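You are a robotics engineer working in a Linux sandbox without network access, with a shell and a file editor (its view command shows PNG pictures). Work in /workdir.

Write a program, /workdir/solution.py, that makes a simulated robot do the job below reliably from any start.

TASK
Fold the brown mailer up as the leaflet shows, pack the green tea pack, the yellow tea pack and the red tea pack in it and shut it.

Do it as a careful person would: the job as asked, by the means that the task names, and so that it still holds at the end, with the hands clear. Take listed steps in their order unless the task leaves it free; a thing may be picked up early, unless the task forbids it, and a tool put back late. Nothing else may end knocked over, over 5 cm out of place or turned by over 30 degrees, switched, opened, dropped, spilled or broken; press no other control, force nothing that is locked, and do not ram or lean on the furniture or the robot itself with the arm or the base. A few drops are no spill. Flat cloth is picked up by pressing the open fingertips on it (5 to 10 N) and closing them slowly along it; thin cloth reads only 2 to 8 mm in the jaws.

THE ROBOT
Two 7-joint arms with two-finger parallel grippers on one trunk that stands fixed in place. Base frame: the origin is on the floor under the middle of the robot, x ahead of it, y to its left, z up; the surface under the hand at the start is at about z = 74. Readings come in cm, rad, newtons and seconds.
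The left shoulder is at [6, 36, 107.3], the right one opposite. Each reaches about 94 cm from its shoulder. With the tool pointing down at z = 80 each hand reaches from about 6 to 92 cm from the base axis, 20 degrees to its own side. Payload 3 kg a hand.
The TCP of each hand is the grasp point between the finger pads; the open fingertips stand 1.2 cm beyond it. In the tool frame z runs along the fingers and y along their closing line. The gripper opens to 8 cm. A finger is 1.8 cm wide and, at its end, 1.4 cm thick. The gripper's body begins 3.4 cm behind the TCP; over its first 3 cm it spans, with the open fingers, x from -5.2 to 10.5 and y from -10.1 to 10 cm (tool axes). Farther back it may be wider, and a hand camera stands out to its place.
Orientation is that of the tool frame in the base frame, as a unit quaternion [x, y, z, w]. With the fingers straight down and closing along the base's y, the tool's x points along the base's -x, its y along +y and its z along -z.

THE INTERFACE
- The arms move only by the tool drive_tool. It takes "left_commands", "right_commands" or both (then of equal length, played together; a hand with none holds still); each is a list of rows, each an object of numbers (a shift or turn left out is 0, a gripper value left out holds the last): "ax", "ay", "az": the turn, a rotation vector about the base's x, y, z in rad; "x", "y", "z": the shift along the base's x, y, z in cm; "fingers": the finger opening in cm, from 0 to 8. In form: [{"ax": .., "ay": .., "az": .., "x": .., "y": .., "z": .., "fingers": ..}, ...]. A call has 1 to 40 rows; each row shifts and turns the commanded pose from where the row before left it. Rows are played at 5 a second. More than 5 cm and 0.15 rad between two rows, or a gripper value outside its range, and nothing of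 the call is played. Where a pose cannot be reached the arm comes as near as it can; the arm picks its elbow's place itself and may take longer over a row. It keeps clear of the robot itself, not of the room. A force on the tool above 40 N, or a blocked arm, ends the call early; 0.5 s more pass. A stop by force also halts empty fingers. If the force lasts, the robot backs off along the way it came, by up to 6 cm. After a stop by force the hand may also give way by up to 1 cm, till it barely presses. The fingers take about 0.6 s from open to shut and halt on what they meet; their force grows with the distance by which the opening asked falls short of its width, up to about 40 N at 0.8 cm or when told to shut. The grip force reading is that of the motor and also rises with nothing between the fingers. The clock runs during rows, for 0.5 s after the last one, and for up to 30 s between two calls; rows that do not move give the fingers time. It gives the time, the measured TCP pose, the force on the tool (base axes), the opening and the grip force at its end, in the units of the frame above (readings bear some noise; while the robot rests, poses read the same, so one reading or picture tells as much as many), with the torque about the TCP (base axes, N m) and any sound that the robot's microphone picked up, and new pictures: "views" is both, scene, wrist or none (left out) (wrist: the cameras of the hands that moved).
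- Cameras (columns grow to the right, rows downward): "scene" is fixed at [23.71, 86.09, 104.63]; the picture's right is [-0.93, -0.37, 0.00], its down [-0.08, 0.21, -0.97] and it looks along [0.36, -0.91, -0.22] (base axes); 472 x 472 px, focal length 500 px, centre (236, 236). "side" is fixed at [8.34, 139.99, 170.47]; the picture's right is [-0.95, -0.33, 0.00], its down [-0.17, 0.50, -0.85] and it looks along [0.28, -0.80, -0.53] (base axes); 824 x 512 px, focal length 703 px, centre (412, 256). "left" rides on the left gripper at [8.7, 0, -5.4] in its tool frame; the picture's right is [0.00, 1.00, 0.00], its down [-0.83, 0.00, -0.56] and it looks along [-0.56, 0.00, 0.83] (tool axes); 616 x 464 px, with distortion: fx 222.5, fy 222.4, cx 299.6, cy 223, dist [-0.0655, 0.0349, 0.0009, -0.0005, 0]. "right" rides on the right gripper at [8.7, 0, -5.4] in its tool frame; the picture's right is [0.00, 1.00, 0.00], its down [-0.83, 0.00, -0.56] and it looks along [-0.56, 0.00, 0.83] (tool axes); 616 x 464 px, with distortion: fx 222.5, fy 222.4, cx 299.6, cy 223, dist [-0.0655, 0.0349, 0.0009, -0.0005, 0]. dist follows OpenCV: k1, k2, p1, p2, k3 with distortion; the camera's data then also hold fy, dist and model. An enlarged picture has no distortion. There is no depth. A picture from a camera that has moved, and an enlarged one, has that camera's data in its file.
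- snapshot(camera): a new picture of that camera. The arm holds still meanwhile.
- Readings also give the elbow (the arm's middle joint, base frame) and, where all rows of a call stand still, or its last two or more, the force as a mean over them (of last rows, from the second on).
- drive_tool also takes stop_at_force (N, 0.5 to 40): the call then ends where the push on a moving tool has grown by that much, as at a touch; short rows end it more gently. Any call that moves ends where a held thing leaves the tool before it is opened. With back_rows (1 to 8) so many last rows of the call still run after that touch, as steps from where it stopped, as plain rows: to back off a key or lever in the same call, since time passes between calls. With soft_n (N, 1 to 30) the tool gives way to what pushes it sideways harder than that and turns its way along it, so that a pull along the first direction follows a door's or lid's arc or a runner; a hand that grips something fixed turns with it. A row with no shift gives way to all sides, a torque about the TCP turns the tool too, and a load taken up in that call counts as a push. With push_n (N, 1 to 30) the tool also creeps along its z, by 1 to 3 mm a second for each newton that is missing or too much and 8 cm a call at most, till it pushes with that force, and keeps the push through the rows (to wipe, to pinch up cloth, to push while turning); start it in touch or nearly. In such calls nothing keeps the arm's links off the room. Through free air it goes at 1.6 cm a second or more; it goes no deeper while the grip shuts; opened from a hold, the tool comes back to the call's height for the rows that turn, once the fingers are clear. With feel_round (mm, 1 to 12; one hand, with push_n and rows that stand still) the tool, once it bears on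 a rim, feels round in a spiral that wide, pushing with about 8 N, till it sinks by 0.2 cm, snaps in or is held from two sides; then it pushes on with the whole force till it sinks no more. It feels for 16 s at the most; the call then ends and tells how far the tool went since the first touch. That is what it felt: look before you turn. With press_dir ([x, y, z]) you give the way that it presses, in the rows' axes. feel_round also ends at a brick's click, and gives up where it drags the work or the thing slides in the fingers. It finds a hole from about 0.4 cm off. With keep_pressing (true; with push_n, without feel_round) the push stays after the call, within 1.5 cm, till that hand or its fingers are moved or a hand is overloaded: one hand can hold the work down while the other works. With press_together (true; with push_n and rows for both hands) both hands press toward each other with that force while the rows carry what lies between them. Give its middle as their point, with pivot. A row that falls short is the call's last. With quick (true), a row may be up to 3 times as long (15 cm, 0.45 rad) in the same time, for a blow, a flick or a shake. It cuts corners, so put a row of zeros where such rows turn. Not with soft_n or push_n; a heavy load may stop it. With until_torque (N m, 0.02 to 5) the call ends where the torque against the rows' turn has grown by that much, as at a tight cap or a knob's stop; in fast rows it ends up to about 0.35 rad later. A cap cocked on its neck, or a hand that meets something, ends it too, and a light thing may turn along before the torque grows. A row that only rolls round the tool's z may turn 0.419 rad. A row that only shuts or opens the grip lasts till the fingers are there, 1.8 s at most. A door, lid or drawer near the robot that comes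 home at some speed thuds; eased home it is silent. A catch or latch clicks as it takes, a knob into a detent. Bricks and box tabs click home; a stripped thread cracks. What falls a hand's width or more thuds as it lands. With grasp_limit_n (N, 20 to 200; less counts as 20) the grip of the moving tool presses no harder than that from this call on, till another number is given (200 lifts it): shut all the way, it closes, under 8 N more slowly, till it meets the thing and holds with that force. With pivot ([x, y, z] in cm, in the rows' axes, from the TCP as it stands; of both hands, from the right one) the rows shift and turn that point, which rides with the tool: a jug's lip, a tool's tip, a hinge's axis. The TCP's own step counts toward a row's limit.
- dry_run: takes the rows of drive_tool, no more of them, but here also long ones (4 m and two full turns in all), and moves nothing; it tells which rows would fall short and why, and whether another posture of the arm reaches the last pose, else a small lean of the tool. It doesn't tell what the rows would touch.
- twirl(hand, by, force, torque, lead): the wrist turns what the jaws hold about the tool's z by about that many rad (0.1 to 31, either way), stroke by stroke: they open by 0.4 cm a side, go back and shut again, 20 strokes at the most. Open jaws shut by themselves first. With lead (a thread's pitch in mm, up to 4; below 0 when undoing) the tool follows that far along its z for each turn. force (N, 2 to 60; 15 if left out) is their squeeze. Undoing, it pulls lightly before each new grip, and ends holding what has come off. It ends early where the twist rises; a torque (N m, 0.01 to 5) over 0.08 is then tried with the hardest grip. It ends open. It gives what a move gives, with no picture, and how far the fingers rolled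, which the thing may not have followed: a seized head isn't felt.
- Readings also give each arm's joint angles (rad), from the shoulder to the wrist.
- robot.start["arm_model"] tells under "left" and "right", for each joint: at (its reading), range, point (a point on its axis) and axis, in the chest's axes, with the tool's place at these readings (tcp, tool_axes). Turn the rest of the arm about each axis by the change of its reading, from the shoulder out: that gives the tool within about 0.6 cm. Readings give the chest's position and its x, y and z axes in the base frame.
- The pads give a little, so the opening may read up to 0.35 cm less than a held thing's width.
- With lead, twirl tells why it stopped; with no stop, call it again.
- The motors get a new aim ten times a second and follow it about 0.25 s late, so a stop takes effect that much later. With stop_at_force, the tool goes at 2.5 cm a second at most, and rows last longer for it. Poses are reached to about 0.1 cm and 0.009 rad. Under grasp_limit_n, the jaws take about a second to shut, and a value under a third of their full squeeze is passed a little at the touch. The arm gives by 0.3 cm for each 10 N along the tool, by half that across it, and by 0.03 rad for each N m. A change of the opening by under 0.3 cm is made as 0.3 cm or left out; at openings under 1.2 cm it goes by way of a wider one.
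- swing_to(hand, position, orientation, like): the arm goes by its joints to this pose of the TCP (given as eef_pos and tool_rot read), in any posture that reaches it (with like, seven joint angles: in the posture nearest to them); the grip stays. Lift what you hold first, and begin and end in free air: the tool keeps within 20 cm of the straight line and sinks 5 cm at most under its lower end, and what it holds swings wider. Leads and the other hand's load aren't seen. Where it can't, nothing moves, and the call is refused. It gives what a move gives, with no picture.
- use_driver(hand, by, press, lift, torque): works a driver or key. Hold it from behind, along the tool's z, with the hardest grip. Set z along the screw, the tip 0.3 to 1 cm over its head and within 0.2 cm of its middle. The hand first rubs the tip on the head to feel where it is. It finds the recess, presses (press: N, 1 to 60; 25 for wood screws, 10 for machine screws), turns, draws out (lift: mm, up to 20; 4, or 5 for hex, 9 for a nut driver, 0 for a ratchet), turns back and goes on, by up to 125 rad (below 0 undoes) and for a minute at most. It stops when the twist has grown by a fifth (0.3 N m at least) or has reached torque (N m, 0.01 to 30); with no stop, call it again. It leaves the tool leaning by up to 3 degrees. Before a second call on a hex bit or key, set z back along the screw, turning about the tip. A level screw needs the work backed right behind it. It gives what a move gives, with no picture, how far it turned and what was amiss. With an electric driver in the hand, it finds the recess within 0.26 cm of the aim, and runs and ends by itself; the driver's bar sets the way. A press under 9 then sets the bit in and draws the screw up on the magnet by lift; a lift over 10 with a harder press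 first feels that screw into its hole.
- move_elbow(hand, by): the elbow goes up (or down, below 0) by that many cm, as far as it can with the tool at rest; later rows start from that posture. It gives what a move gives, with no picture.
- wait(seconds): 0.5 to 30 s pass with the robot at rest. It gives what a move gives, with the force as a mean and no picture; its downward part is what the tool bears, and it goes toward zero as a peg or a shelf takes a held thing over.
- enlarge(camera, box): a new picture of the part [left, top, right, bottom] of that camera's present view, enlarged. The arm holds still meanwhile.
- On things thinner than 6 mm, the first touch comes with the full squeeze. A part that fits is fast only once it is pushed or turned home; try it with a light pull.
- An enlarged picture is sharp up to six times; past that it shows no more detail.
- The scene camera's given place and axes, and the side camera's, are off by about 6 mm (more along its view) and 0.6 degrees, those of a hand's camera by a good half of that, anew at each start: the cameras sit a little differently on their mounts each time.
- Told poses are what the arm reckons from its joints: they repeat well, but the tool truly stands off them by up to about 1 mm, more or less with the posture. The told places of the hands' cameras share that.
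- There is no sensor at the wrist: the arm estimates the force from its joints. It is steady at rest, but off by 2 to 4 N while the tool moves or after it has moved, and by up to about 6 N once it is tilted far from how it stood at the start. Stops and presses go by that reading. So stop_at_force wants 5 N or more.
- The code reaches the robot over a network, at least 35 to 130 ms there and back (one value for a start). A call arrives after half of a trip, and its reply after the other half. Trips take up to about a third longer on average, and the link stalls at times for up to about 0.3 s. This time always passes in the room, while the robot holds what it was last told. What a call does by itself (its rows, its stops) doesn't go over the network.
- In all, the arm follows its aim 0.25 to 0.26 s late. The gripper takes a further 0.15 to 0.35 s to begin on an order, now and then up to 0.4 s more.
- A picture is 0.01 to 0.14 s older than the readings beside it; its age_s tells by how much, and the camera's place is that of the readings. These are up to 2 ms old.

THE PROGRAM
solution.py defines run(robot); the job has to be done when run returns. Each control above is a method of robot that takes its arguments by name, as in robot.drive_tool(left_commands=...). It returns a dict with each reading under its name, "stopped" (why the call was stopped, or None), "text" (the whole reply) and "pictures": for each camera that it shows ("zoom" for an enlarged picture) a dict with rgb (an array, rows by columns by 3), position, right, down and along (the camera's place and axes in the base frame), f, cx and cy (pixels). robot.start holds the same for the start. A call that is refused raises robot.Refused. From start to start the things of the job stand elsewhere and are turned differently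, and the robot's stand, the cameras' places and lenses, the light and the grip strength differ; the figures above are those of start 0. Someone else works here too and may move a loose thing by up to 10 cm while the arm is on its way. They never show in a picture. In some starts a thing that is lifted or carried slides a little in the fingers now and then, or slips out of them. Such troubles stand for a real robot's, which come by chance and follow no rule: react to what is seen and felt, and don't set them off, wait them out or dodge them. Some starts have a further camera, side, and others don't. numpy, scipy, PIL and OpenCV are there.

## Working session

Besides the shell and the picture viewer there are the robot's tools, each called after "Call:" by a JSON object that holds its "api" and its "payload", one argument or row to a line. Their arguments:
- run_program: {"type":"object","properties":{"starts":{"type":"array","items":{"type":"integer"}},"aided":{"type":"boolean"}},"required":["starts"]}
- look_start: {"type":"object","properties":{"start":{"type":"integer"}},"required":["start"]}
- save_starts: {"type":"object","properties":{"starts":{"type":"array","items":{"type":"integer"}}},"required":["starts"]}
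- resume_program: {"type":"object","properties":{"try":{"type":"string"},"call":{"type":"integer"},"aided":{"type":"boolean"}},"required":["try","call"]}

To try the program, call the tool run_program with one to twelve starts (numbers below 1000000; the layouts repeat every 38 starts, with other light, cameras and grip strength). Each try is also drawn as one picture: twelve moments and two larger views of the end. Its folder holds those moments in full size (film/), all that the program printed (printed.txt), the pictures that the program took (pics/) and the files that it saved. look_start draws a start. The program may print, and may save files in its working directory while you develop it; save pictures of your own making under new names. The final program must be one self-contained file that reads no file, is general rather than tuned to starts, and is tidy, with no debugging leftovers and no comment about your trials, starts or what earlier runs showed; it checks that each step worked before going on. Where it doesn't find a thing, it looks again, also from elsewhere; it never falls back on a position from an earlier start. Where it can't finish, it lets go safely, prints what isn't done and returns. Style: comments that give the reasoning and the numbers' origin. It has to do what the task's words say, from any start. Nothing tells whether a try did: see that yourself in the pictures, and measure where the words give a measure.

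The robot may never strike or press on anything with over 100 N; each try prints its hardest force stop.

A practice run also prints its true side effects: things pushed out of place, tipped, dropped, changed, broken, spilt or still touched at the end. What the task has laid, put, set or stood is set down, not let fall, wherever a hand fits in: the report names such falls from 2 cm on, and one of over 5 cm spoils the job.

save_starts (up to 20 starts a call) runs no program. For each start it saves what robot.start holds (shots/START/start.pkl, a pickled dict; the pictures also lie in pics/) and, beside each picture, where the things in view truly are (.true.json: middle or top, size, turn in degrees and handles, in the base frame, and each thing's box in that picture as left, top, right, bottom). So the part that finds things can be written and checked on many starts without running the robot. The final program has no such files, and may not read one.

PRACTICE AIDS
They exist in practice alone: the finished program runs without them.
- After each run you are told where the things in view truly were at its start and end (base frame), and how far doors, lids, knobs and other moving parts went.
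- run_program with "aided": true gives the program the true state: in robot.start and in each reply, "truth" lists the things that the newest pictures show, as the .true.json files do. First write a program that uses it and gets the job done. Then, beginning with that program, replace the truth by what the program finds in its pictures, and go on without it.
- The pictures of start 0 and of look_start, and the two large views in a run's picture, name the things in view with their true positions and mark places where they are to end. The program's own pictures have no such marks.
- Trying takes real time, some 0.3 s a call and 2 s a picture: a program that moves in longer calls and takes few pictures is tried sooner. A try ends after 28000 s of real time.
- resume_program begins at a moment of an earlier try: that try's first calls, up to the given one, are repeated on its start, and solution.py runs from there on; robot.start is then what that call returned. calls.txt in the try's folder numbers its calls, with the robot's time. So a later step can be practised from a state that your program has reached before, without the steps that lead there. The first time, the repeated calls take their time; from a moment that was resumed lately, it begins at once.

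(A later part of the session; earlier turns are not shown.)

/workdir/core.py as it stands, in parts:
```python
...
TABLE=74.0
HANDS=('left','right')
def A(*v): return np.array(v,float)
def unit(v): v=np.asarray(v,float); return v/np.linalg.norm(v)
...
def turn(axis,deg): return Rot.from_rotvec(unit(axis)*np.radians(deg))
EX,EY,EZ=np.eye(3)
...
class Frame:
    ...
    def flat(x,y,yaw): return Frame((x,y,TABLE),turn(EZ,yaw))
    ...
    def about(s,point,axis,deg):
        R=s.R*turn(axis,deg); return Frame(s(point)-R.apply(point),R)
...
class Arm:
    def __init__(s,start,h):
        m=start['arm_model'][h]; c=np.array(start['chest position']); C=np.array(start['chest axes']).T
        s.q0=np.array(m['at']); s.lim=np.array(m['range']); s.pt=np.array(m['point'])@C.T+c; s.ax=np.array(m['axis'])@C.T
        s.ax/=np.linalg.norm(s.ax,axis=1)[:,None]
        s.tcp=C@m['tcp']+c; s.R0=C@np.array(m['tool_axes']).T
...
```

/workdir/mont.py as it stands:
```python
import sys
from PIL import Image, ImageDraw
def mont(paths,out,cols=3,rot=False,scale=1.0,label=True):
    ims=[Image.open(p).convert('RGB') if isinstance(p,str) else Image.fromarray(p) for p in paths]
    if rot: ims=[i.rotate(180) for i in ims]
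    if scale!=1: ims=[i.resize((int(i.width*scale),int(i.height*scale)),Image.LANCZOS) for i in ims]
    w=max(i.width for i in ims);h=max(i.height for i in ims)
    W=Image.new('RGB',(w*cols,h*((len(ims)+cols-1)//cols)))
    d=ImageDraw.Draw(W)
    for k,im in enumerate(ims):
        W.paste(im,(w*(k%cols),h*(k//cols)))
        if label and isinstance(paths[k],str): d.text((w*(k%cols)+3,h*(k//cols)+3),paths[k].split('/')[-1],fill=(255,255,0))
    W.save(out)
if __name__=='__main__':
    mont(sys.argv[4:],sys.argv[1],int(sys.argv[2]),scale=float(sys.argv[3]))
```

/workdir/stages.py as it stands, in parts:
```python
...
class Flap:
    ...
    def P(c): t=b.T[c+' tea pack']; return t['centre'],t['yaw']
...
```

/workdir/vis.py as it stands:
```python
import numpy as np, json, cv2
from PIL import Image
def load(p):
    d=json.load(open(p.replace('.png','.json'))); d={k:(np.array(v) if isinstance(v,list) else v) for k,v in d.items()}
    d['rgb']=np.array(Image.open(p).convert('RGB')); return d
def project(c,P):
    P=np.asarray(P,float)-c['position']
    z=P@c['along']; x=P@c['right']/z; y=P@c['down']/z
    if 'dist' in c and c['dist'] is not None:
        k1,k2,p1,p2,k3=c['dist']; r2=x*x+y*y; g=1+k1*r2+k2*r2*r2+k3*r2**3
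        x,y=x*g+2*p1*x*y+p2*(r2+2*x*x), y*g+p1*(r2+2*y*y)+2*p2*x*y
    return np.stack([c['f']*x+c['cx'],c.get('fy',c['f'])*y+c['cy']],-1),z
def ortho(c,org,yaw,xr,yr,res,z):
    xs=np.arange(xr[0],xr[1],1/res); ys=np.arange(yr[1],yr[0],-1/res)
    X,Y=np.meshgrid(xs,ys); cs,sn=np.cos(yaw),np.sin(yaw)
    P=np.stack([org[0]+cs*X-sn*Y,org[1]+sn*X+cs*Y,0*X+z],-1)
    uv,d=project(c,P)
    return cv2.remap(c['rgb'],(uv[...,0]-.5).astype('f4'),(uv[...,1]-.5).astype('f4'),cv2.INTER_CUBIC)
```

View /workdir/m1.png

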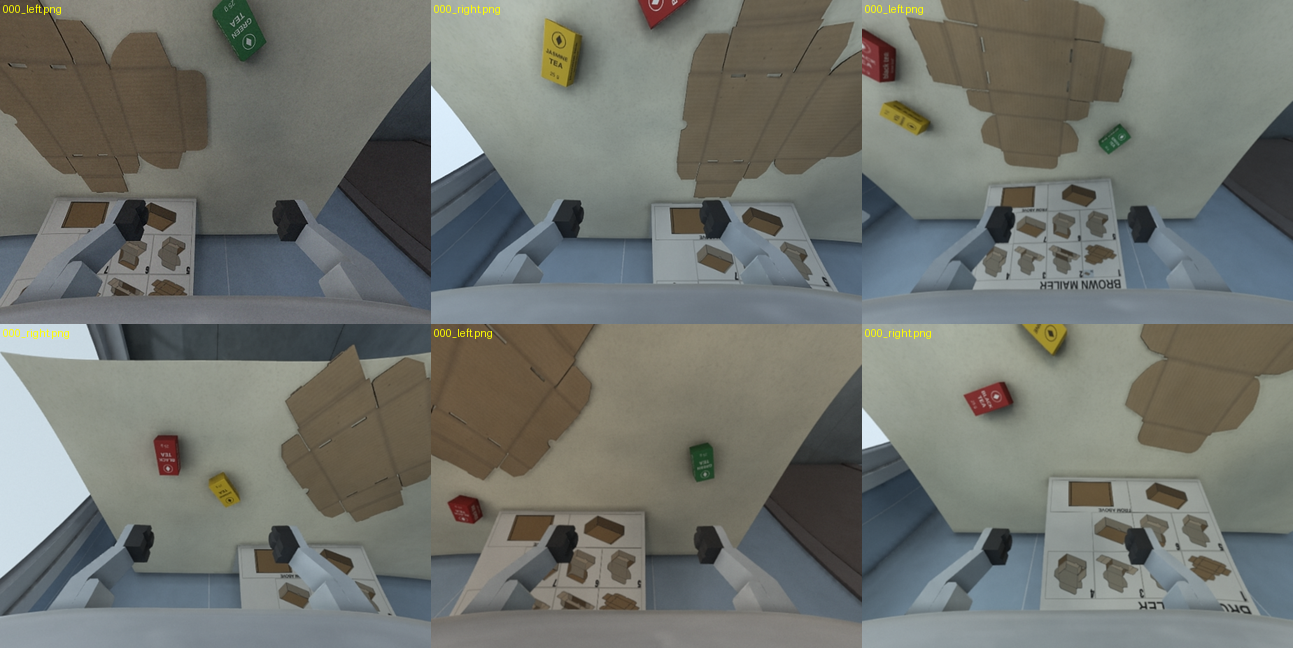

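```bash
cd /workdir; cat > cs.py <<'E'
import json,glob,numpy as np,pickle,cv2
from vis import project
def truth(n):
    T={}
    for f in glob.glob('shots/%d/pics/*.true.json'%n):
        d=json.load(open(f)); d=d.get('things',d) if isinstance(d,dict) else d
        for t in d: T[t['name']]=t
    return T
if __name__=='__main__':
  rows={}
  for n in range(38):
    T=truth(n); s=pickle.load(open('shots/%d/start.pkl'%n,'rb')); m=T['brown mailer']
    def loc(t,X,Y,z): a=np.radians(t['yaw']); return np.stack([t['centre'][0]+np.cos(a)*X-np.sin(a)*Y,t['centre'][1]+np.sin(a)*X+np.cos(a)*Y,0*X+z],-1)
    for h in('left','right'):
        c=s['pictures'][h]; I=np.log(cv2.GaussianBlur(c['rgb'].astype('f4'),(0,0),1)+4); Fe=np.stack([I[...,0]-I[...,2],I[...,0]-I[...,1],I[...,1]],-1)
        def samp(P):
            uv,z=project(c,P.reshape(-1,3)); ok=(z>5)&(uv[:,0]>2)&(uv[:,0]<613)&(uv[:,1]>2)&(uv[:,1]<275); uv=uv[ok].astype(int); return Fe[uv[:,1],uv[:,0]]
        X,Y=np.meshgrid(np.arange(-8,8,.3),np.arange(-10,22,.3)); card=samp(loc(m,X,Y,74.3))
        x,y=np.meshgrid(np.arange(51,77,.4),np.arange(-55,55,.4)); P=np.stack([x,y,0*x+74],-1).reshape(-1,3); ok=np.linalg.norm(P[:,:2]-loc(m,np.array(0.),np.array(4.9),0)[:2],axis=1)>26
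        for k in('green','yellow','red'): ok&=np.linalg.norm(P[:,:2]-T[k+' tea pack']['centre'][:2],axis=1)>10
        tab=samp(P[ok])
        if len(tab)<200: continue
        w=np.median(tab,0); rows.setdefault('white',[]).append([w,w,w]); rows.setdefault('table',[]).append(np.percentile(tab-w,[2,50,98],axis=0))
        if len(card)>300: rows.setdefault('card',[]).append(np.percentile(card-w,[3,50,97],axis=0))
        for k in('green','yellow','red'):
            X,Y=np.meshgrid(np.arange(-1.6,1.6,.1),np.arange(-3.4,3.4,.1)); v=samp(loc(T[k+' tea pack'],X,Y,77))
            if len(v)>1500: rows.setdefault(k,[]).append(np.percentile(v-w,[25,50,75],axis=0))
  np.set_printoptions(precision=2,suppress=True)
  for k,v in rows.items():
    v=np.array(v); print(k,len(v),*['\n   %s lo %s med %s hi %s'%(nm,*[np.percentile(v[:,j,i],[0,50,100]) for j in range(3)]) for i,nm in enumerate(('R/B','R/G','G'))])
E
python cs.py
```

```text
white 76 
   R/B lo [-0.14  0.05  0.18] med [-0.14  0.05  0.18] hi [-0.14  0.05  0.18] 
   R/G lo [-0.14 -0.03  0.04] med [-0.14 -0.03  0.04] hi [-0.14 -0.03  0.04] 
   G lo [4.48 4.89 5.15] med [4.48 4.89 5.15] hi [4.48 4.89 5.15]
table 76 
   R/B lo [-0.27 -0.02 -0.01] med [0. 0. 0.] hi [0.01 0.02 0.07] 
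   R/G lo [-0.1  -0.02 -0.01] med [0. 0. 0.] hi [0.01 0.01 0.04] 
   G lo [-1.04 -0.11 -0.04] med [-0.  0.  0.] hi [0.03 0.12 0.51]
card 76 
   R/B lo [0.23 0.27 0.3 ] med [0.25 0.3  0.32] hi [0.27 0.32 0.35] 
   R/G lo [0.12 0.13 0.15] med [0.13 0.14 0.15] hi [0.14 0.16 0.17] 
   G lo [-0.68 -0.48 -0.29] med [-0.54 -0.38 -0.2 ] hi [-0.48 -0.33 -0.09]
green 37 
   R/B lo [-0.36 -0.3  -0.25] med [-0.3  -0.25 -0.19] hi [-0.24 -0.2  -0.13] 
   R/G lo [-0.73 -0.67 -0.56] med [-0.64 -0.54 -0.41] hi [-0.45 -0.4  -0.26] 
   G lo [-0.68 -0.5  -0.4 ] med [-0.63 -0.43 -0.33] hi [-0.49 -0.31 -0.22]
yellow 39 
   R/B lo [0.69 1.14 1.28] med [0.97 1.21 1.34] hi [1.02 1.25 1.37] 
   R/G lo [0.12 0.16 0.18] med [0.13 0.16 0.18] hi [0.14 0.17 0.19] 
   G lo [-0.36 -0.2  -0.01] med [-0.28 -0.11  0.06] hi [-0.22 -0.08  0.1 ]
red 40 
   R/B lo [0.15 0.55 0.63] med [0.46 0.78 0.93] hi [0.72 0.97 1.06] 
   R/G lo [0.15 0.61 0.69] med [0.5  0.82 0.97] hi [0.76 1.01 1.1 ] 
   G lo [-1.41 -1.22 -0.85] med [-1.19 -0.99 -0.6 ] hi [-0.93 -0.67 -0.14]
```

```bash
cd /workdir; ls runs/033_start26/pics/*.png runs/054_start26/pics/*.png runs/059_start26/pics/*.png | sed 's/.*runs.//; s/_start26.pics//' | tr '\n' ' '; cat > t.py <<'E'
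import numpy as np,cv2,sys
from vis import load
from mont import mont
o=[]
for p in sys.argv[1:]:
    c=load(p); I=np.log(cv2.GaussianBlur(c['rgb'].astype('f4'),(0,0),1)+4); a=I[...,0]-I[...,2]; b=I[...,0]-I[...,1]
    o+=[c['rgb'],cv2.applyColorMap(np.clip((a+.2)*255,0,255).astype('u1'),cv2.COLORMAP_TURBO)[...,::-1].copy()]
mont(o,'m1.png',4,scale=.6)
E
python t.py runs/058_start26/pics/328_left.png runs/058_start26/pics/329_right.png runs/063_start26/pics/425_right.png runs/063_start26/pics/431_left.png
```

```text
033/000_left.png 033/000_right.png 033/000_scene.png 033/000_side.png 033/001_side.png 033/012_right.png 033/016_right.png 033/020_right.png 033/025_side.png 033/036_side.png 033/037_left.png 033/038_right.png 033/049_right.png 033/053_right.png 033/057_right.png 033/062_side.png 033/073_left.png 033/077_left.png 033/081_left.png 033/082_side.png 033/093_left.png 033/097_left.png 033/100_left.png 033/105_side.png 033/113_right.png 033/125_left.png 033/126_right.png 033/135_right.png 033/139_right.png 033/144_left.png 033/145_right.png 033/154_left.png 033/155_right.png 033/159_left.png 033/160_right.png 033/161_side.png 033/162_zoom.png 054/224_left.png 054/228_left.png 054/230_left.png 054/232_left.png 054/234_left.png 054/236_left.png 054/239_left.png 054/241_left.png 054/245_left.png 054/246_right.png 054/247_side.png 054/248_zoom.png 059/330_right.png 059/331_side.png 059/341_left.png 059/342_right.png 059/344_left.png 059/345_right.png 059/347_left.png 059/348_right.png 059/350_left.png 059/351_right.png 059/355_left.png 059/356_right.png 059/360_left.png 059/361_right.png 059/362_side.png 059/363_zoom.png 059/368_side.png 059/378_left.png 059/379_right.png 059/381_left.png 059/382_right.png 059/384_left.png 059/385_right.png 059/387_left.png 059/388_right.png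 059/391_left.png 059/392_right.png 059/397_left.png 059/398_right.png 059/399_zoom.png 
```

View /workdir/m1.png

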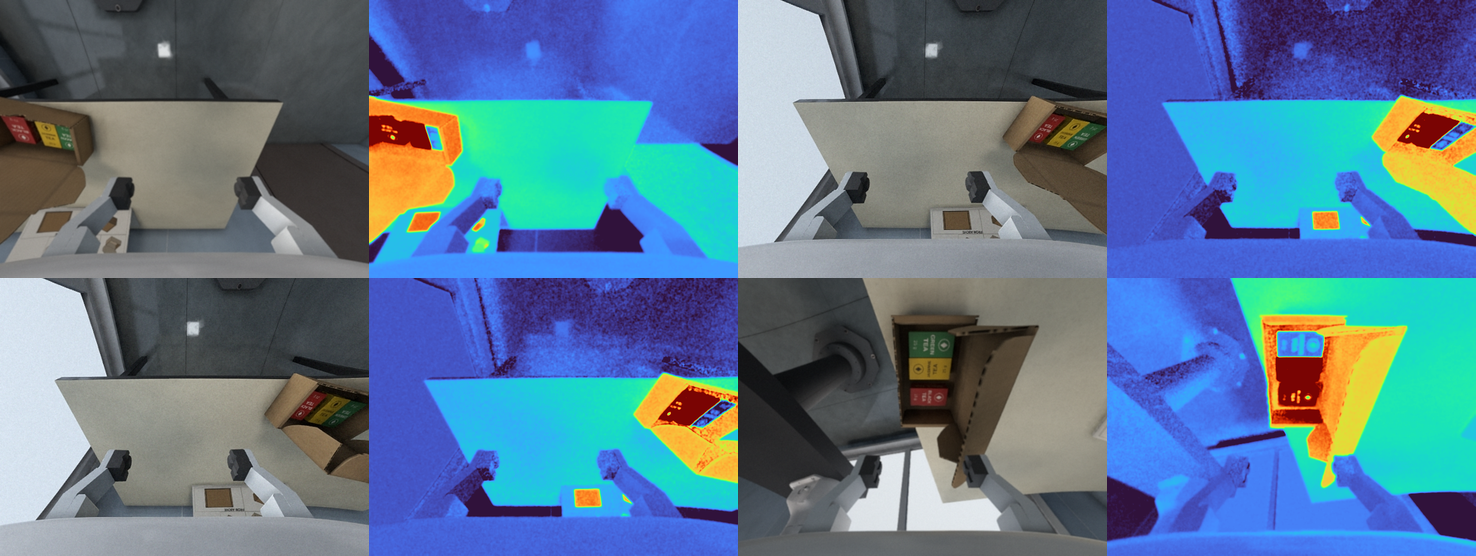

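```bash
cd /workdir; cat > see.py <<'E'
import cv2
from scipy.optimize import least_squares
from scipy.ndimage import map_coordinates
UNIT=Frame((0,0,0),Rot.identity())
HY=5.91; HX=9.83; EAR=9.48; T2=0.15
def mirror(half): return half+[(-x,y) for x,y in half]
def wall(F,sy,th): return F.about((0,sy*HY,T2),sy*EX,th)
def mailer(a):
    """the mailer's panels as convex slabs; a gives the creases' angles, 0 where left out"""
    out=[]
    def add(F,outline,sx=1,sy=1): out.append(F([(sx*x,sy*y,z) for x,y in outline for z in(0,2*T2)]))
    def fold(F,name,s,x): return F.about((s*x,0,T2),-s*EY,a.get(name,0))
    add(UNIT,mirror([(HX,-HY),(HX,HY)]))
    W={sy:wall(UNIT,sy,a.get(('wall',sy),0)) for sy in(-1,1)}
    lid=W[1].about((0,11.7,T2),EX,a.get('lid',0))
    add(lid,mirror([(8.72,11.7),(8.72,23.14)]))
    add(lid.about((0,23.14,T2),EX,a.get('tuck',0)),mirror([(8.2,23.14),(8.2,26.3),(7.93,27.3),(7.2,28.03),(6.2,28.3)]))
    for s in(-1,1):
        add(W[s],mirror([(EAR,HY),(EAR,11.7)]),1,s)
        for sy in(-1,1): add(fold(W[sy],('ear',s,sy),s,EAR),[(EAR,6.15),(14.95,6.15),(14.95,9.9),(12.4,11.3),(EAR,11.4)],s,sy)
        add(fold(lid,('wing',s),s,8.72),[(8.72,12),(10.3,12.6),(11.2,13.4),(12.7,15.5),(13.5,16.8),(13.5,20.8),(8.72,22.4)],s)
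        F=UNIT
        for name,x0,x1,y in(('outer',HX,15.63,6.05),('top',15.63,16.31,5.5),('inner',16.31,21.9,5.5)):
            F=fold(F,(name,s),s,x0); add(F,[(x,v) for x in(x0,x1) for v in(-y,y)],s)
    return out
def block(size): return [A(*[(x,y,z) for x in(-.5,.5) for y in(-.5,.5) for z in(0,1)])*size]
class View:
    def __init__(s,pic,eye):
        s.eye=eye; s.p=np.array(pic['position']); s.M=np.c_[pic['right'],pic['down'],pic['along']]
        s.f=A(pic['f'],pic['fy']); s.c=A(pic['cx'],pic['cy'])-0.5
        K=A((s.f[0],0,s.c[0]),(0,s.f[1],s.c[1]),(0,0,1))
        rgb=cv2.undistort(pic['rgb'],K,np.array(pic['dist'],float))[:int(s.c[1]+0.25*s.f[1])]
        I=np.log(cv2.GaussianBlur(rgb.astype('f4'),(0,0),0.8)+4)
        s.tone=np.dstack([I[...,0]-I[...,2],I[...,0]-I[...,1],I[...,1]]); s.masks={}
    def project(s,P,mount=None):
        m=s.eye.mount if mount is None else mount
        q=(P-s.p-s.M@m[:3])@(s.M@Rot.from_rotvec(m[3:]).as_matrix())
        return q[...,:2]/np.maximum(q[...,2:],0.5)*s.f+s.c
    def sees(s,uv,border=1): return ((uv>=border)&(uv<=A(*s.tone.shape[1::-1])-1-border)).all(-1)
    def pick(s,image,P,unseen=0):
        uv=s.project(P); ok=s.sees(uv); uv=np.rint(uv*ok[...,None]).astype(int)
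        return np.where(ok,image[uv[...,1],uv[...,0]],unseen)
    def mask(s,colour):
        if colour not in s.masks:
            a,b,light=np.moveaxis(s.tone-s.eye.white,2,0)
            m={'brown':(a>0.16)&(a<0.8)&(b>0.05)&(b>0.25*a)&(b<0.4),'yellow':(a>0.65)&(b<0.25*a),
               'red':(b>0.42)&(b>0.65*a),'green':(b<-0.25)&(b<1.2*a),'table':(abs(a)<0.16)&(abs(b)<0.08)&(light>-0.55)}[colour]
            m=cv2.morphologyEx(m.astype('u1'),cv2.MORPH_OPEN,np.ones((2,2)),anchor=(0,0)) if 0 else cv2.medianBlur(m.astype('u1'),3)
            if colour not in('brown','table'):
                blobs=cv2.findContours(cv2.morphologyEx(m,cv2.MORPH_CLOSE,np.ones((5,5))),cv2.RETR_EXTERNAL,cv2.CHAIN_APPROX_SIMPLE)[0]
                m=np.zeros_like(m); big=max(blobs,key=cv2.contourArea,default=None)
                if big is not None and cv2.contourArea(big)>60: cv2.fillConvexPoly(m,cv2.convexHull(big),1)
            s.masks[colour]=cv2.GaussianBlur(m.astype('f4'),(0,0),0.8)
        return s.masks[colour]
    def render(s,F,solids):
        m=np.zeros(s.tone.shape[:2],'u1')
        for V in solids: cv2.fillConvexPoly(m,cv2.convexHull(np.rint(s.project(F(V))*16).astype('i4')),1,shift=4)
        return m
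    def outline(s,F,solids):
        """model points on the silhouette, and their outward normals in the picture"""
        P,N=[],[]
        for V in solids:
            uv=s.project(F(V)); k=cv2.convexHull(uv.astype('f4'),returnPoints=False)[:,0]
            for i,j in zip(k,np.roll(k,-1)):
                n=int(np.linalg.norm(V[j]-V[i])/0.4); d=uv[j]-uv[i]
                if n<2 or np.linalg.norm(d)<3: continue
                P.append(V[i]+np.outer(np.arange(1,n)/n,V[j]-V[i])); N.append(np.tile(unit((d[1],-d[0])),(n-1,1)))
        P,N=np.vstack(P),np.vstack(N); uv=s.project(F(P)); ok=s.sees(uv,7); P,N,uv=P[ok],N[ok],uv[ok]
        m=s.render(F,solids); free=np.ones(len(P),bool)
        for d in(2,4,6): q=np.rint(uv+d*N).astype(int); free&=m[q[:,1],q[:,0]]==0
        return P[free],N[free]
    def edges(s,F,solids,colour,reach):
        """the outline's points, each with the nearest place along its normal where the colour ends"""
        P,N=s.outline(F,solids); uv=s.project(F(P)); d=np.arange(-reach,reach+0.1,0.5)
        if not len(P): return P,N,uv,0
        q=uv[:,None]+d[:,None]*N[:,None]; v=map_coordinates(s.mask(colour),[q[...,1],q[...,0]],order=1,mode='nearest')-0.5
        ends=(v[:,:-1]>0)&(v[:,1:]<=0); k=np.where(ends,abs(d[:-1]),99).argmin(1); i=np.arange(len(P)); ok=ends[i,k]
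        at=d[k]+0.5*v[i,k]/np.maximum(v[i,k]-v[i,k+1],1e-6)
        return P[ok],N[ok],(uv+at[:,None]*N)[ok],len(P)
class Eye:
    def __init__(s): s.mount=np.zeros(6); s.white=None
def ground(x,y,z=0): return np.stack(np.broadcast_arrays(np.asarray(x,float)[:,None],np.asarray(y,float),TABLE+z),-1)
def balance(v):
    P=ground(np.arange(51,78),np.arange(-50,51)); t=np.stack([v.pick(v.tone[...,i],P,np.nan).ravel() for i in range(3)],1); t=t[~np.isnan(t[:,0])]
    t=t[(t[:,2]>np.percentile(t[:,2],80)-0.3)]; t=t[t[:,0]<np.percentile(t[:,0],25)+0.1]; v.eye.white=np.median(t,0)
def search(views,solids,colour,xs,ys,yaws):
    """the pose on a grid at which most of the model falls on its colour"""
    P=np.vstack([np.r_[0.85*V+0.15*V.mean(0),0.4*V+0.6*V.mean(0)] for V in solids]); P=P[::1 if len(P)<40 else 2]
    G=ground(xs,ys).reshape(-1,1,3)
    score=np.array([sum(v.pick(2*v.mask(colour)-1,G+turn(EZ,a).apply(P),0.3).mean(1) for v in views) for a in yaws])
    i,j=np.unravel_index(score.argmax(),score.shape); return Frame.flat(*G[j,0,:2],yaws[i])
def fit(views,solids,colour,F,reaches=(12,6,3),eyes=()):
    """pose (and the mounts of these cameras) that lays the outline on the colour's edges; also the share of it that is there"""
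    x=np.r_[F.p[:2],F.yaw,[m for e in eyes for m in e.mount]]; start=x[:3].copy()
    mount=lambda x,e:x[3+6*eyes.index(e):][:6] if e in eyes else e.mount
    for reach in reaches:
        E=[v.edges(F,solids,colour,reach) for v in views]
        def miss(x):
            G=Frame.flat(*x[:3]); return np.concatenate([((v.project(G(P),mount(x,v.eye))-uv)*N).sum(1) for v,(P,N,uv,_) in zip(views,E) if len(P)]+[[]])
        prior=lambda x:np.r_[0.05*(x[:3]-start),x[3:]*np.tile([3]*3+[150]*3,len(eyes))]
        x=least_squares(lambda x:np.r_[miss(x),prior(x)],x,loss='cauchy',f_scale=reach/5,x_scale=np.r_[1,1,3,np.tile([1]*3+[.03]*3,len(eyes))],max_nfev=25).x
        F=Frame.flat(*x[:3])
        for e in eyes: e.mount=mount(x,e)
    return F,(abs(miss(x))<1.5).sum()/max(20,sum(e[3] for e in E))
E
cat > t.py <<'E'
import pickle,time,sys
exec(open('core.py').read()); exec(open('see.py').read())
from cs import truth
np.set_printoptions(precision=2,suppress=True)
acc=np.zeros((2,44*20,48*20),'f4'); X,Y=np.meshgrid(np.arange(-24,24,.05),np.arange(30,-14,-.05))
for n in range(38):
    T=truth(n); s=pickle.load(open('shots/%d/start.pkl'%n,'rb')); m=T['brown mailer']; t0=time.time()
    eyes=[Eye(),Eye()]; V=[View(s['pictures'][h],e) for h,e in zip(HANDS,eyes)]
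    for v in V: balance(v)
    F=search(V,mailer({}),'brown',np.arange(36,78,2.),np.arange(-26,27,2.),np.arange(0,360,5.)); t1=time.time()
    F,q=fit(V,mailer({}),'brown',F,(14,14,6,3),eyes)
    print(n,F.p[:2]-m['centre'][:2],'%.1f q%.2f %.1fs %.1fs'%((F.yaw-m['yaw']+180)%360-180,q,t1-t0,time.time()-t1),end=' | ' if n%2==0 else '\n')
    if q>.6:
      for v in V:
        uv=v.project(F(np.stack([X,Y,0*X+.15],-1).reshape(-1,3))).reshape(*X.shape,2); ok=v.sees(uv)
        acc[0]+=cv2.remap(v.mask('brown'),uv[...,0].astype('f4'),uv[...,1].astype('f4'),1)*ok; acc[1]+=ok
im=cv2.cvtColor((255*acc[0]/np.maximum(acc[1],1)).astype('u1'),cv2.COLOR_GRAY2BGR); np.save('avg.npy',acc[0]/np.maximum(acc[1],1))
for V in mailer({}): cv2.polylines(im,[cv2.convexHull(np.rint(np.c_[(V[:,0]+24)*20,(30-V[:,1])*20]).astype('i4'))],True,(0,0,255))
cv2.imwrite('m1.png',im)
E
python t.py
```

```text
0 [ 0.29 -0.01] -0.4 q0.94 1.1s 0.1s | 1 [0.65 0.2 ] 0.4 q0.96 0.8s 0.1s
2 [ 0.15 -0.3 ] -0.5 q0.94 0.8s 0.1s | 3 [ 0.21 -0.19] -0.2 q0.95 0.8s 0.1s
4 [-0.2  0. ] -0.2 q0.96 0.8s 0.1s | 5 [0.17 0.09] 0.2 q0.94 0.8s 0.1s
6 [0.04 0.52] 0.1 q0.93 0.8s 0.1s | 7 [ 0.21 -0.01] 0.4 q0.96 0.8s 0.1s
8 [ 0.54 -0.05] 0.3 q0.94 0.8s 0.1s | 9 [0.14 0.24] -0.1 q0.94 0.8s 0.1s
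10 [0.22 0.04] -0.0 q0.93 0.7s 0.1s | 11 [0.14 0.09] -0.2 q0.93 0.8s 0.1s
12 [ 0.25 -0.  ] 0.5 q0.93 0.8s 0.1s | 13 [ 0.25 -0.12] -0.4 q0.94 0.8s 0.1s
14 [-0.28  0.25] 0.2 q0.96 0.8s 0.1s | 15 [0.18 0.28] -0.3 q0.97 0.8s 0.1s
16 [ 0.45 -0.22] -0.5 q0.92 0.7s 0.1s | 17 [0.25 0.08] -0.2 q0.93 0.7s 0.1s
18 [-0.19  0.1 ] 0.1 q0.94 0.8s 0.1s | 19 [0.17 0.41] -0.3 q0.97 0.8s 0.1s
20 [ 0.04 -6.44] 136.0 q0.18 0.8s 0.2s | 21 [-0.27  0.07] -0.6 q0.96 0.8s 0.1s
22 [-0.12  0.2 ] -0.1 q0.94 0.8s 0.1s | 23 [-0.24  0.17] -0.3 q0.94 0.8s 0.1s
24 [-0.01  0.37] 0.4 q0.98 0.8s 0.1s | 25 [0.15 0.13] 0.3 q0.91 0.8s 0.1s
26 [ 0.48 -0.1 ] 0.5 q0.95 0.8s 0.1s | 27 [ 7.19 -5.  ] -128.5 q0.16 0.7s 0.2s
28 [-0.06 -0.33] 0.1 q0.95 0.8s 0.1s | 29 [-14.54   1.47] 139.3 q0.16 0.7s 0.1s
30 [0.46 0.1 ] -0.1 q0.98 0.7s 0.1s | 31 [ 0.68 12.03] 127.9 q0.18 0.7s 0.1s
32 [0.4  0.13] -0.1 q0.93 0.8s 0.1s | 33 [-0.21  0.34] -0.1 q0.93 0.8s 0.1s
34 [ 0.35 -0.16] -0.4 q0.95 0.7s 0.1s | 35 [ 0.23 -0.29] -0.5 q0.95 0.7s 0.1s
36 [-0.02 -0.07] -0.1 q0.94 0.7s 0.1s | 37 [-0.22 -0.09] -0.0 q0.92 0.7s 0.1s
```

View /workdir/m1.png

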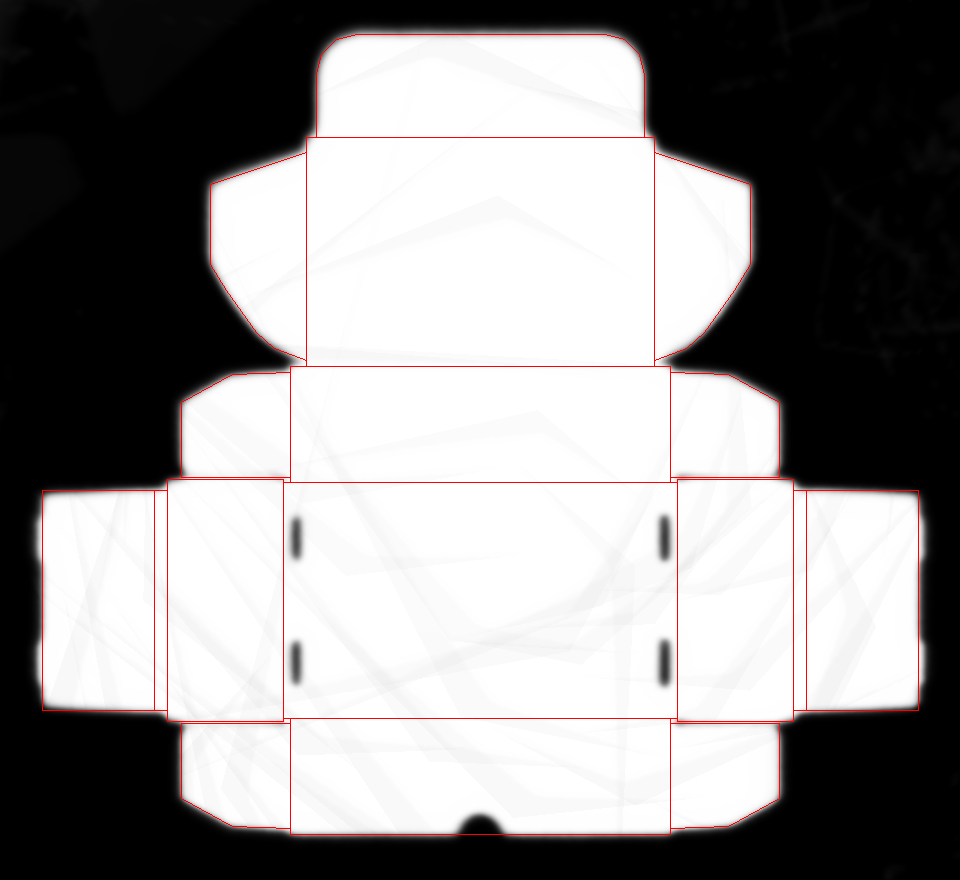

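```bash
cd /workdir; cat > t.py <<'E'
import numpy as np
a=np.load('avg.npy'); a=(a[:,1:]+a[:,:0:-1])/2; X=np.arange(-24,24,.05)[1:]; Y=np.arange(30,-14,-.05)
def xr(y): r=a[np.argmin(abs(Y-y))]; return round(X[np.where(r>.5)[0][-1]]+.025,2)
def yr(x,y0,y1):
    c=a[:,np.argmin(abs(X-x))]; k=np.where((Y>y0)&(Y<y1))[0]; d=np.where(np.diff((c[k]>.5).astype(int)))[0]; return [round(Y[k[i]]-.025,2) for i in d]
print([(y,float(xr(y))) for y in(-11,-10.5,-10,-9,-7,-5,-3,0,3,8,9.5,10.5,12.5,13,14,15,16,17,19,21,21.5,22,23,24,26,27,27.5,28)])
print([(x,list(map(float,yr(x,-14,30)))) for x in(0,4,7,9,10,11,12,13,14.5,15.3,16,17,19,21.3)])
E
python t.py
```

```text
[(-11, 13.13), (-10.5, 14.03), (-10, 14.83), (-9, 15.03), (-7, 14.98), (-5, 21.88), (-3, 22.18), (0, 21.98), (3, 22.18), (8, 15.03), (9.5, 14.98), (10.5, 13.98), (12.5, 10.03), (13, 10.78), (14, 11.78), (15, 12.48), (16, 13.08), (17, 13.53), (19, 13.58), (21, 13.08), (21.5, 11.78), (22, 10.33), (23, 8.73), (24, 8.23), (26, 8.18), (27, 8.03), (27.5, 7.73), (28, 7.23)]
[(0, [28.42, -10.73]), (4, [28.37, -11.73]), (7, [28.12, -11.73]), (9, [22.52, -11.73]), (10, [22.12, 12.47, 11.52, -11.53]), (11, [21.77, 13.17, 11.42, -11.43]), (12, [21.42, 14.32, 11.32, -11.38]), (13, [21.02, 15.82, 11.02, -11.08]), (14.5, [10.22, -10.23]), (15.3, [6.02, -6.03]), (16, [5.62, -5.68]), (17, [5.57, -5.58]), (19, [5.47, -5.48]), (21.3, [5.37, -5.33])]
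```

```bash
cd /workdir; grep -h -A12 '^#### .* drive_tool' runs/054_start26/log.txt | grep -h 'opening\|finger_force' | paste - - - - | awk '{print $2,$4,$6,$8}' | uniq | head -20; grep -h 'heard\|stopped\|left the tool\|out of reach' runs/0[3-6]*/log.txt | cut -c1-260 | sed 's/[0-9.]\+/#/g' | sort | uniq -c | sort -rn | head -12; cat runs/054_start26/printed.txt; sed -n '/^def lock_side/,/^def front_grip/p' runs/054_start26/solution.py
```

```text
5.98 0.8 3.02 1.3
2.99 0.6 3.12 4.2
3.12 5.6 3.12 4.7
3.17 5.8 3.07 3.6
2.99 0.0 2.99 0.0
5.98 0.1 5.98 0.2
      6 stopped in row # (right hand): the held thing left the tool; the commanded pose is now the measured one
      6 right hand out of reach, approached as far as the arm can: row # (row #: the arm would meet the other arm; short by # cm and # rad)
      4 right hand out of reach, approached as far as the arm can: row # (row #: the arm is stretched; short by # cm and # rad)
      3 left hand out of reach, approached as far as the arm can: row # (row #: the arm would meet the other arm; short by # cm and # rad)
      2 heard: click, click
      1 stopped in row # (right hand): the force on the tool passed its limit at # N (the readings are from after the stop); the commanded pose is now the measured one
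      1 stopped in row # (left hand): the force on the tool passed its limit at # N (the readings are from after the stop); the commanded pose is now the measured one
      1 heard: thud, thud
      1 heard: thud
[4] in 88.9 89.6 73.4 tab 7.47 0.33 open 2.99 0.6 tip 1.81 [ 0.  2. -1.]
[6] out 9.0 88.9 82.9 83.7 tab 7.83 0.31 open 3.12 4.2 tip 1.91 [-4. -5. -1.]
[8] out 9.5 89.2 74.6 96.8 tab 8.32 0.30 open 3.12 5.6 tip 2.03 [-4. -6. -1.]
[10] out 10.0 89.9 69.4 109.2 tab 9.05 0.27 open 3.12 4.7 tip 2.15 [-4. -6. -3.]
[12] out 10.4 90.0 70.1 110.0 tab 9.20 0.26 open 3.17 5.8 tip 2.22 [-6. -9. -3.]
  ~ 13 heard: click, click
[14] low 89.6 82.6 97.8 tab 9.20 0.12 open 3.07 3.6 tip 1.52 [-7. -4. 16.]
[16] drawn 90.5 88.6 91.8 tab 9.19 0.04 open 2.99 0.0 tip 1.44 [ 2.  9. 15.]
[21] off FW=90 LBE=90 LFE=90 LIW=92 LOW=90 LWT=88 RIW=89 ROW=90 RWT=90 | 56.7 0.3 74.2 -104.0 0 L [ 2  2 -2] R [-1  0  1]
def lock_side(b,F,s):
    h=hand(s)
    def pad(X,z): return F.at((s*(X+1.5),-0.5,z),tool(-EY),TIP)
    b.grip(h,3); b.go({h:pad(7.8,1.8)},v=0.3); side(b,'in',h)
    for X,z in (9.0,1.95),(9.5,2.05),(10.0,2.15),(10.4,2.25): b.go({h:pad(X,z)},v=0.15,rest=2); side(b,'out %.1f'%X,h)
    b.go({h:pad(10.0,0.7)},v=0.12,rest=2); side(b,'low',h)
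    b.go({h:pad(8.6,0.65)},v=0.07,rest=2); side(b,'drawn',h)
    b.go({h:pad(8.5,2.6)},v=0.3); b.grip(h,6); b.lift([h],14); b.ang('off')
def front_grip(F,sx,back=0,g=None): return F.at((sx*7.2,-HY,3.9),tool(sx*EX,10),(0,0,back),g)
```

```bash
cd /workdir; grep -h 'opening\|finger_force' runs/033_start26/log.txt | paste - - - - | awk '{printf "%.2f/%.0f %.2f/%.0f\n",$2,$4,$6,$8}' | uniq | tr '\n' ';' | head -c 1200; echo; grep -h -B3 -A3 'held thing' runs/03[3-7]*/log.txt | cut -c1-150| head -12; cat runs/037_start26/printed.txt runs/033_start26/printed.txt | cut -c1-170; sed -n '/^#### 13 /,/^#### 14/p' runs/054_start26/log.txt | head -8
```

```text
8.01/0 8.01/0;8.01/0 0.00/28;8.01/0 0.00/29;8.01/0 0.00/28;8.01/0 0.00/29;8.01/0 0.00/28;8.01/0 0.00/29;8.01/0 0.00/28;8.01/0 5.02/0;8.01/0 0.26/37;8.01/0 3.95/0;8.01/0 0.00/29;8.01/0 0.00/28;8.01/0 0.00/29;8.01/0 0.00/28;7.98/0 0.00/29;8.01/0 0.00/28;8.01/0 0.00/29;8.01/0 0.00/28;8.01/0 0.00/29;8.01/0 8.01/0;0.00/29 8.01/0;0.00/29 7.98/0;0.00/28 7.98/0;0.00/29 7.98/0;0.00/28 7.98/0;0.00/29 7.98/0;0.00/29 8.01/0;0.00/28 7.98/0;0.00/29 7.98/0;0.00/28 7.98/0;0.00/29 7.98/0;0.00/28 7.98/0;0.00/29 7.98/0;0.00/29 8.01/0;0.00/28 8.01/0;0.00/29 8.01/0;7.98/0 8.01/0;7.98/0 4.99/0;7.98/0 0.26/37;3.98/0 0.26/37;0.29/37 0.26/37;0.26/37 3.95/0;0.26/38 4.97/0;0.26/37 4.97/0;0.26/37 0.26/37;0.26/37 2.47/0;0.26/37 0.26/37;1.17/0 0.26/37;1.35/6 0.26/37;1.33/10 0.26/36;1.33/9 0.26/37;1.35/10 0.26/37;1.35/9 0.26/37;0.60/20 0.26/37;0.26/37 3.95/0;
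right joints allow a turn about the tool's z of: [1.92, -5.061]
chest position: [-0.01, -0.01, 107.3]
chest axes: [[1.0, 0.0, 0.0], [0.0, 1.0, 0.0], [0.0, 0.0, 1.0]]
stopped in row 3 (right hand): the held thing left the tool; the commanded pose is now the measured one
#### 27 snapshot
taken
#### 28 drive_tool
--
right joints allow a turn about the tool's z of: [1.92, -5.061]
chest position: [-0.01, -0.01, 107.3]
chest axes: [[1.0, 0.0, 0.0], [0.0, 1.0, 0.0], [0.0, 0.0, 1.0]]
stopped in row 3 (right hand): the held thing left the tool; the commanded pose is now the measured one
[7] held FW=92 LBE=91 LFE=90 RBE=90 RFE=90 | 56.6 0.2 74.2 -104.0 1 L [0 4 3] R [-3  1 -1]
[15] lifted BW=91 FW=92 LBE=91 LFE=90 RFE=90 RIW=11 ROW=9 RWT=11 | 56.7 0.4 74.2 -104.0 1 L [2 8 3] R [-2 -6  1]
[17] up FW=92 LBE=91 LFE=90 RBE=90 RFE=90 RIW=12 ROW=60 RWT=44 | 56.7 0.3 74.2 -104.0 1 L [2 4 2] R [ 0 -2  2]
[19] level FW=92 LBE=91 LFE=90 RBE=90 RFE=90 RIW=20 ROW=80 RWT=81 | 56.7 0.3 74.2 -104.0 1 L [3 3 1] R [-3 -3  9]
[21] down BW=90 FW=92 LBE=91 LFE=90 RBE=89 RFE=89 RIW=92 ROW=87 RWT=59 | 56.7 0.3 74.2 -104.0 1 L [1 3 3] R [0 1 3]
[23] 3.5 BW=90 FW=92 LBE=91 LFE=90 RBE=90 RFE=90 RIW=101 ROW=89 RWT=60 | 56.6 0.2 74.2 -104.0 1 L [0 1 4] R [1 2 2]
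[25] 1.3 BW=90 FW=92 LBE=91 LFE=90 RBE=90 RFE=90 RIW=111 ROW=90 RWT=64 | 56.6 0.2 74.3 -104.0 1 L [0 2 4] R [0 1 1]
[27] pressed BW=90 FW=92 LBE=91 LFE=90 RBE=90 RFE=90 RIW=104 ROW=90 RWT=70 | 56.6 0.2 74.2 -104.0 0 L [1 0 1] R [-5  1 14]
[29] shut BW=90 FW=92 LBE=91 LFE=90 RBE=90 RFE=90 RIW=111 ROW=90 RWT=69 | 56.7 0.3 74.2 -104.0 0 L [3 2 0] R [-1 -1 11]
0.91
[31] open BW=90 FW=92 LBE=91 LFE=90 RBE=90 RFE=90 RIW=95 ROW=89 RWT=66 | 56.7 0.3 74.2 -104.0 1 L [1 3 4] R [1 1 2]
[34] off FW=92 LBE=91 LFE=90 RBE=89 RFE=89 RIW=64 ROW=51 RWT=42 | 56.6 0.3 74.2 -104.0 1 L [2 3 4] R [0 0 0]
[10] lifted RFE=27 | 59.1 -9.8 74.1 -91.0 0 L [3 6 5] R [-1 -6  0]
[13] ear over RFE=155 | 59.2 -9.5 74.1 -91.0 0 L [3 5 5] R [0 0 3]
[16] ear rest RFE=90 | 59.1 -9.6 74.2 -91.0 0 L [ 2  2 -1] R [0 1 0]
[31] dragged RFE=90 | 56.0 0.0 74.2 -105.0 0 L [ 4  3 -1] R [-2  1  0]
[40] lifted RBE=27 | 56.1 0.2 74.1 -105.0 0 L [-1  6  7] R [-1 -7  0]
[43] ear over RBE=155 | 56.2 0.4 74.1 -104.0 0 L [-1  5  7] R [ 0 -1  3]
[46] ear rest RBE=90 | 56.2 0.4 74.2 -104.0 0 L [ 3  0 -1] R [-1  0  1]
[59] lifted LBE=29 RBE=90 RFE=90 | 56.2 0.3 74.1 -104.0 0 L [ 4  5 -1] R [-2 -3  8]
[62] ear over LBE=156 RBE=90 RFE=90 | 56.2 0.3 74.1 -105.0 0 L [1 0 0] R [-1 -3  7]
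[65] ear rest LBE=90 RBE=90 RFE=90 | 56.2 0.3 74.2 -105.0 0 L [ 3  3 -1] R [-1  0  0]
[75] lifted LFE=28 RBE=90 RFE=90 | 56.2 0.2 74.1 -104.0 0 L [2 6 1] R [-2 -2  9]
[78] ear over LFE=156 RBE=90 RFE=90 | 56.3 0.2 74.1 -104.0 0 L [3 4 1] R [-2 -1  9]
[81] ear rest LFE=90 RBE=90 RFE=90 | 56.3 0.2 74.2 -104.0 0 L [ 2  4 -1] R [0 0 0]
[92] front 64 FW=63 LBE=90 LFE=90 RBE=90 RFE=90 | 56.2 0.4 74.1 -104.0 0 L [ 2  2 -2] R [2 0 2]
[103] front 90 FW=89 LBE=90 LFE=90 RBE=90 RFE=90 | 56.3 0.3 74.2 -104.0 0 L [ 1  2 -1] R [ 3  1 -1]
[111] back 60 BW=56 FW=90 LFE=90 RBE=90 RFE=90 | 56.3 0.3 74.2 -105.0 0 L [ 3  1 -1] R [-1  1  1]
[114] back rest BW=25 FW=89 LFE=90 RBE=90 RFE=90 | 56.3 0.3 74.2 -104.0 0 L [2 2 0] R [ 0  0 -1]
[119] back 92 BW=91 FW=89 LBE=90 LFE=90 RBE=90 RFE=90 | 56.3 0.4 74.2 -104.0 0 L [ 0  4 -2] R [-2  0  2]
2.8 [1.8 4.4 9.2] [-0.41, -0.09, 0.1]
2.6 [1.9 4.6 9.7] [-0.44, -0.04, 0.13]
2.4 [ 3.1  4.3 11. ] [-0.46, 0.1, 0.04]
2.2 [ 3.9  3.7 11.9] [-0.32, 0.12, 0.04]
[128] trapped BW=90 FW=82 LBE=90 LFE=90 RBE=86 RFE=90 | 56.8 0.9 74.2 -108.0 0 L [ 5 -2 13] R [-3  4  1]
[133] held BW=44 FW=92 LBE=90 LFE=90 RBE=86 RFE=90 | 56.6 1.3 74.1 -105.0 0 L [ 3  1 15] R [-3 -1  0]
#### 13 drive_tool
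t: 309.3
left_eef_pos: [58.87, 11.1, 76.72]
left_tool_rot: [0.122, 0.993, -0.005, 0.004]
left_wrist_force: [-6.8, -4.0, 15.8]
left_mean force: [-6.78, -3.79, 15.63]
left_torque: [-0.42, 0.16, 0.11]
left_opening: 3.07
```

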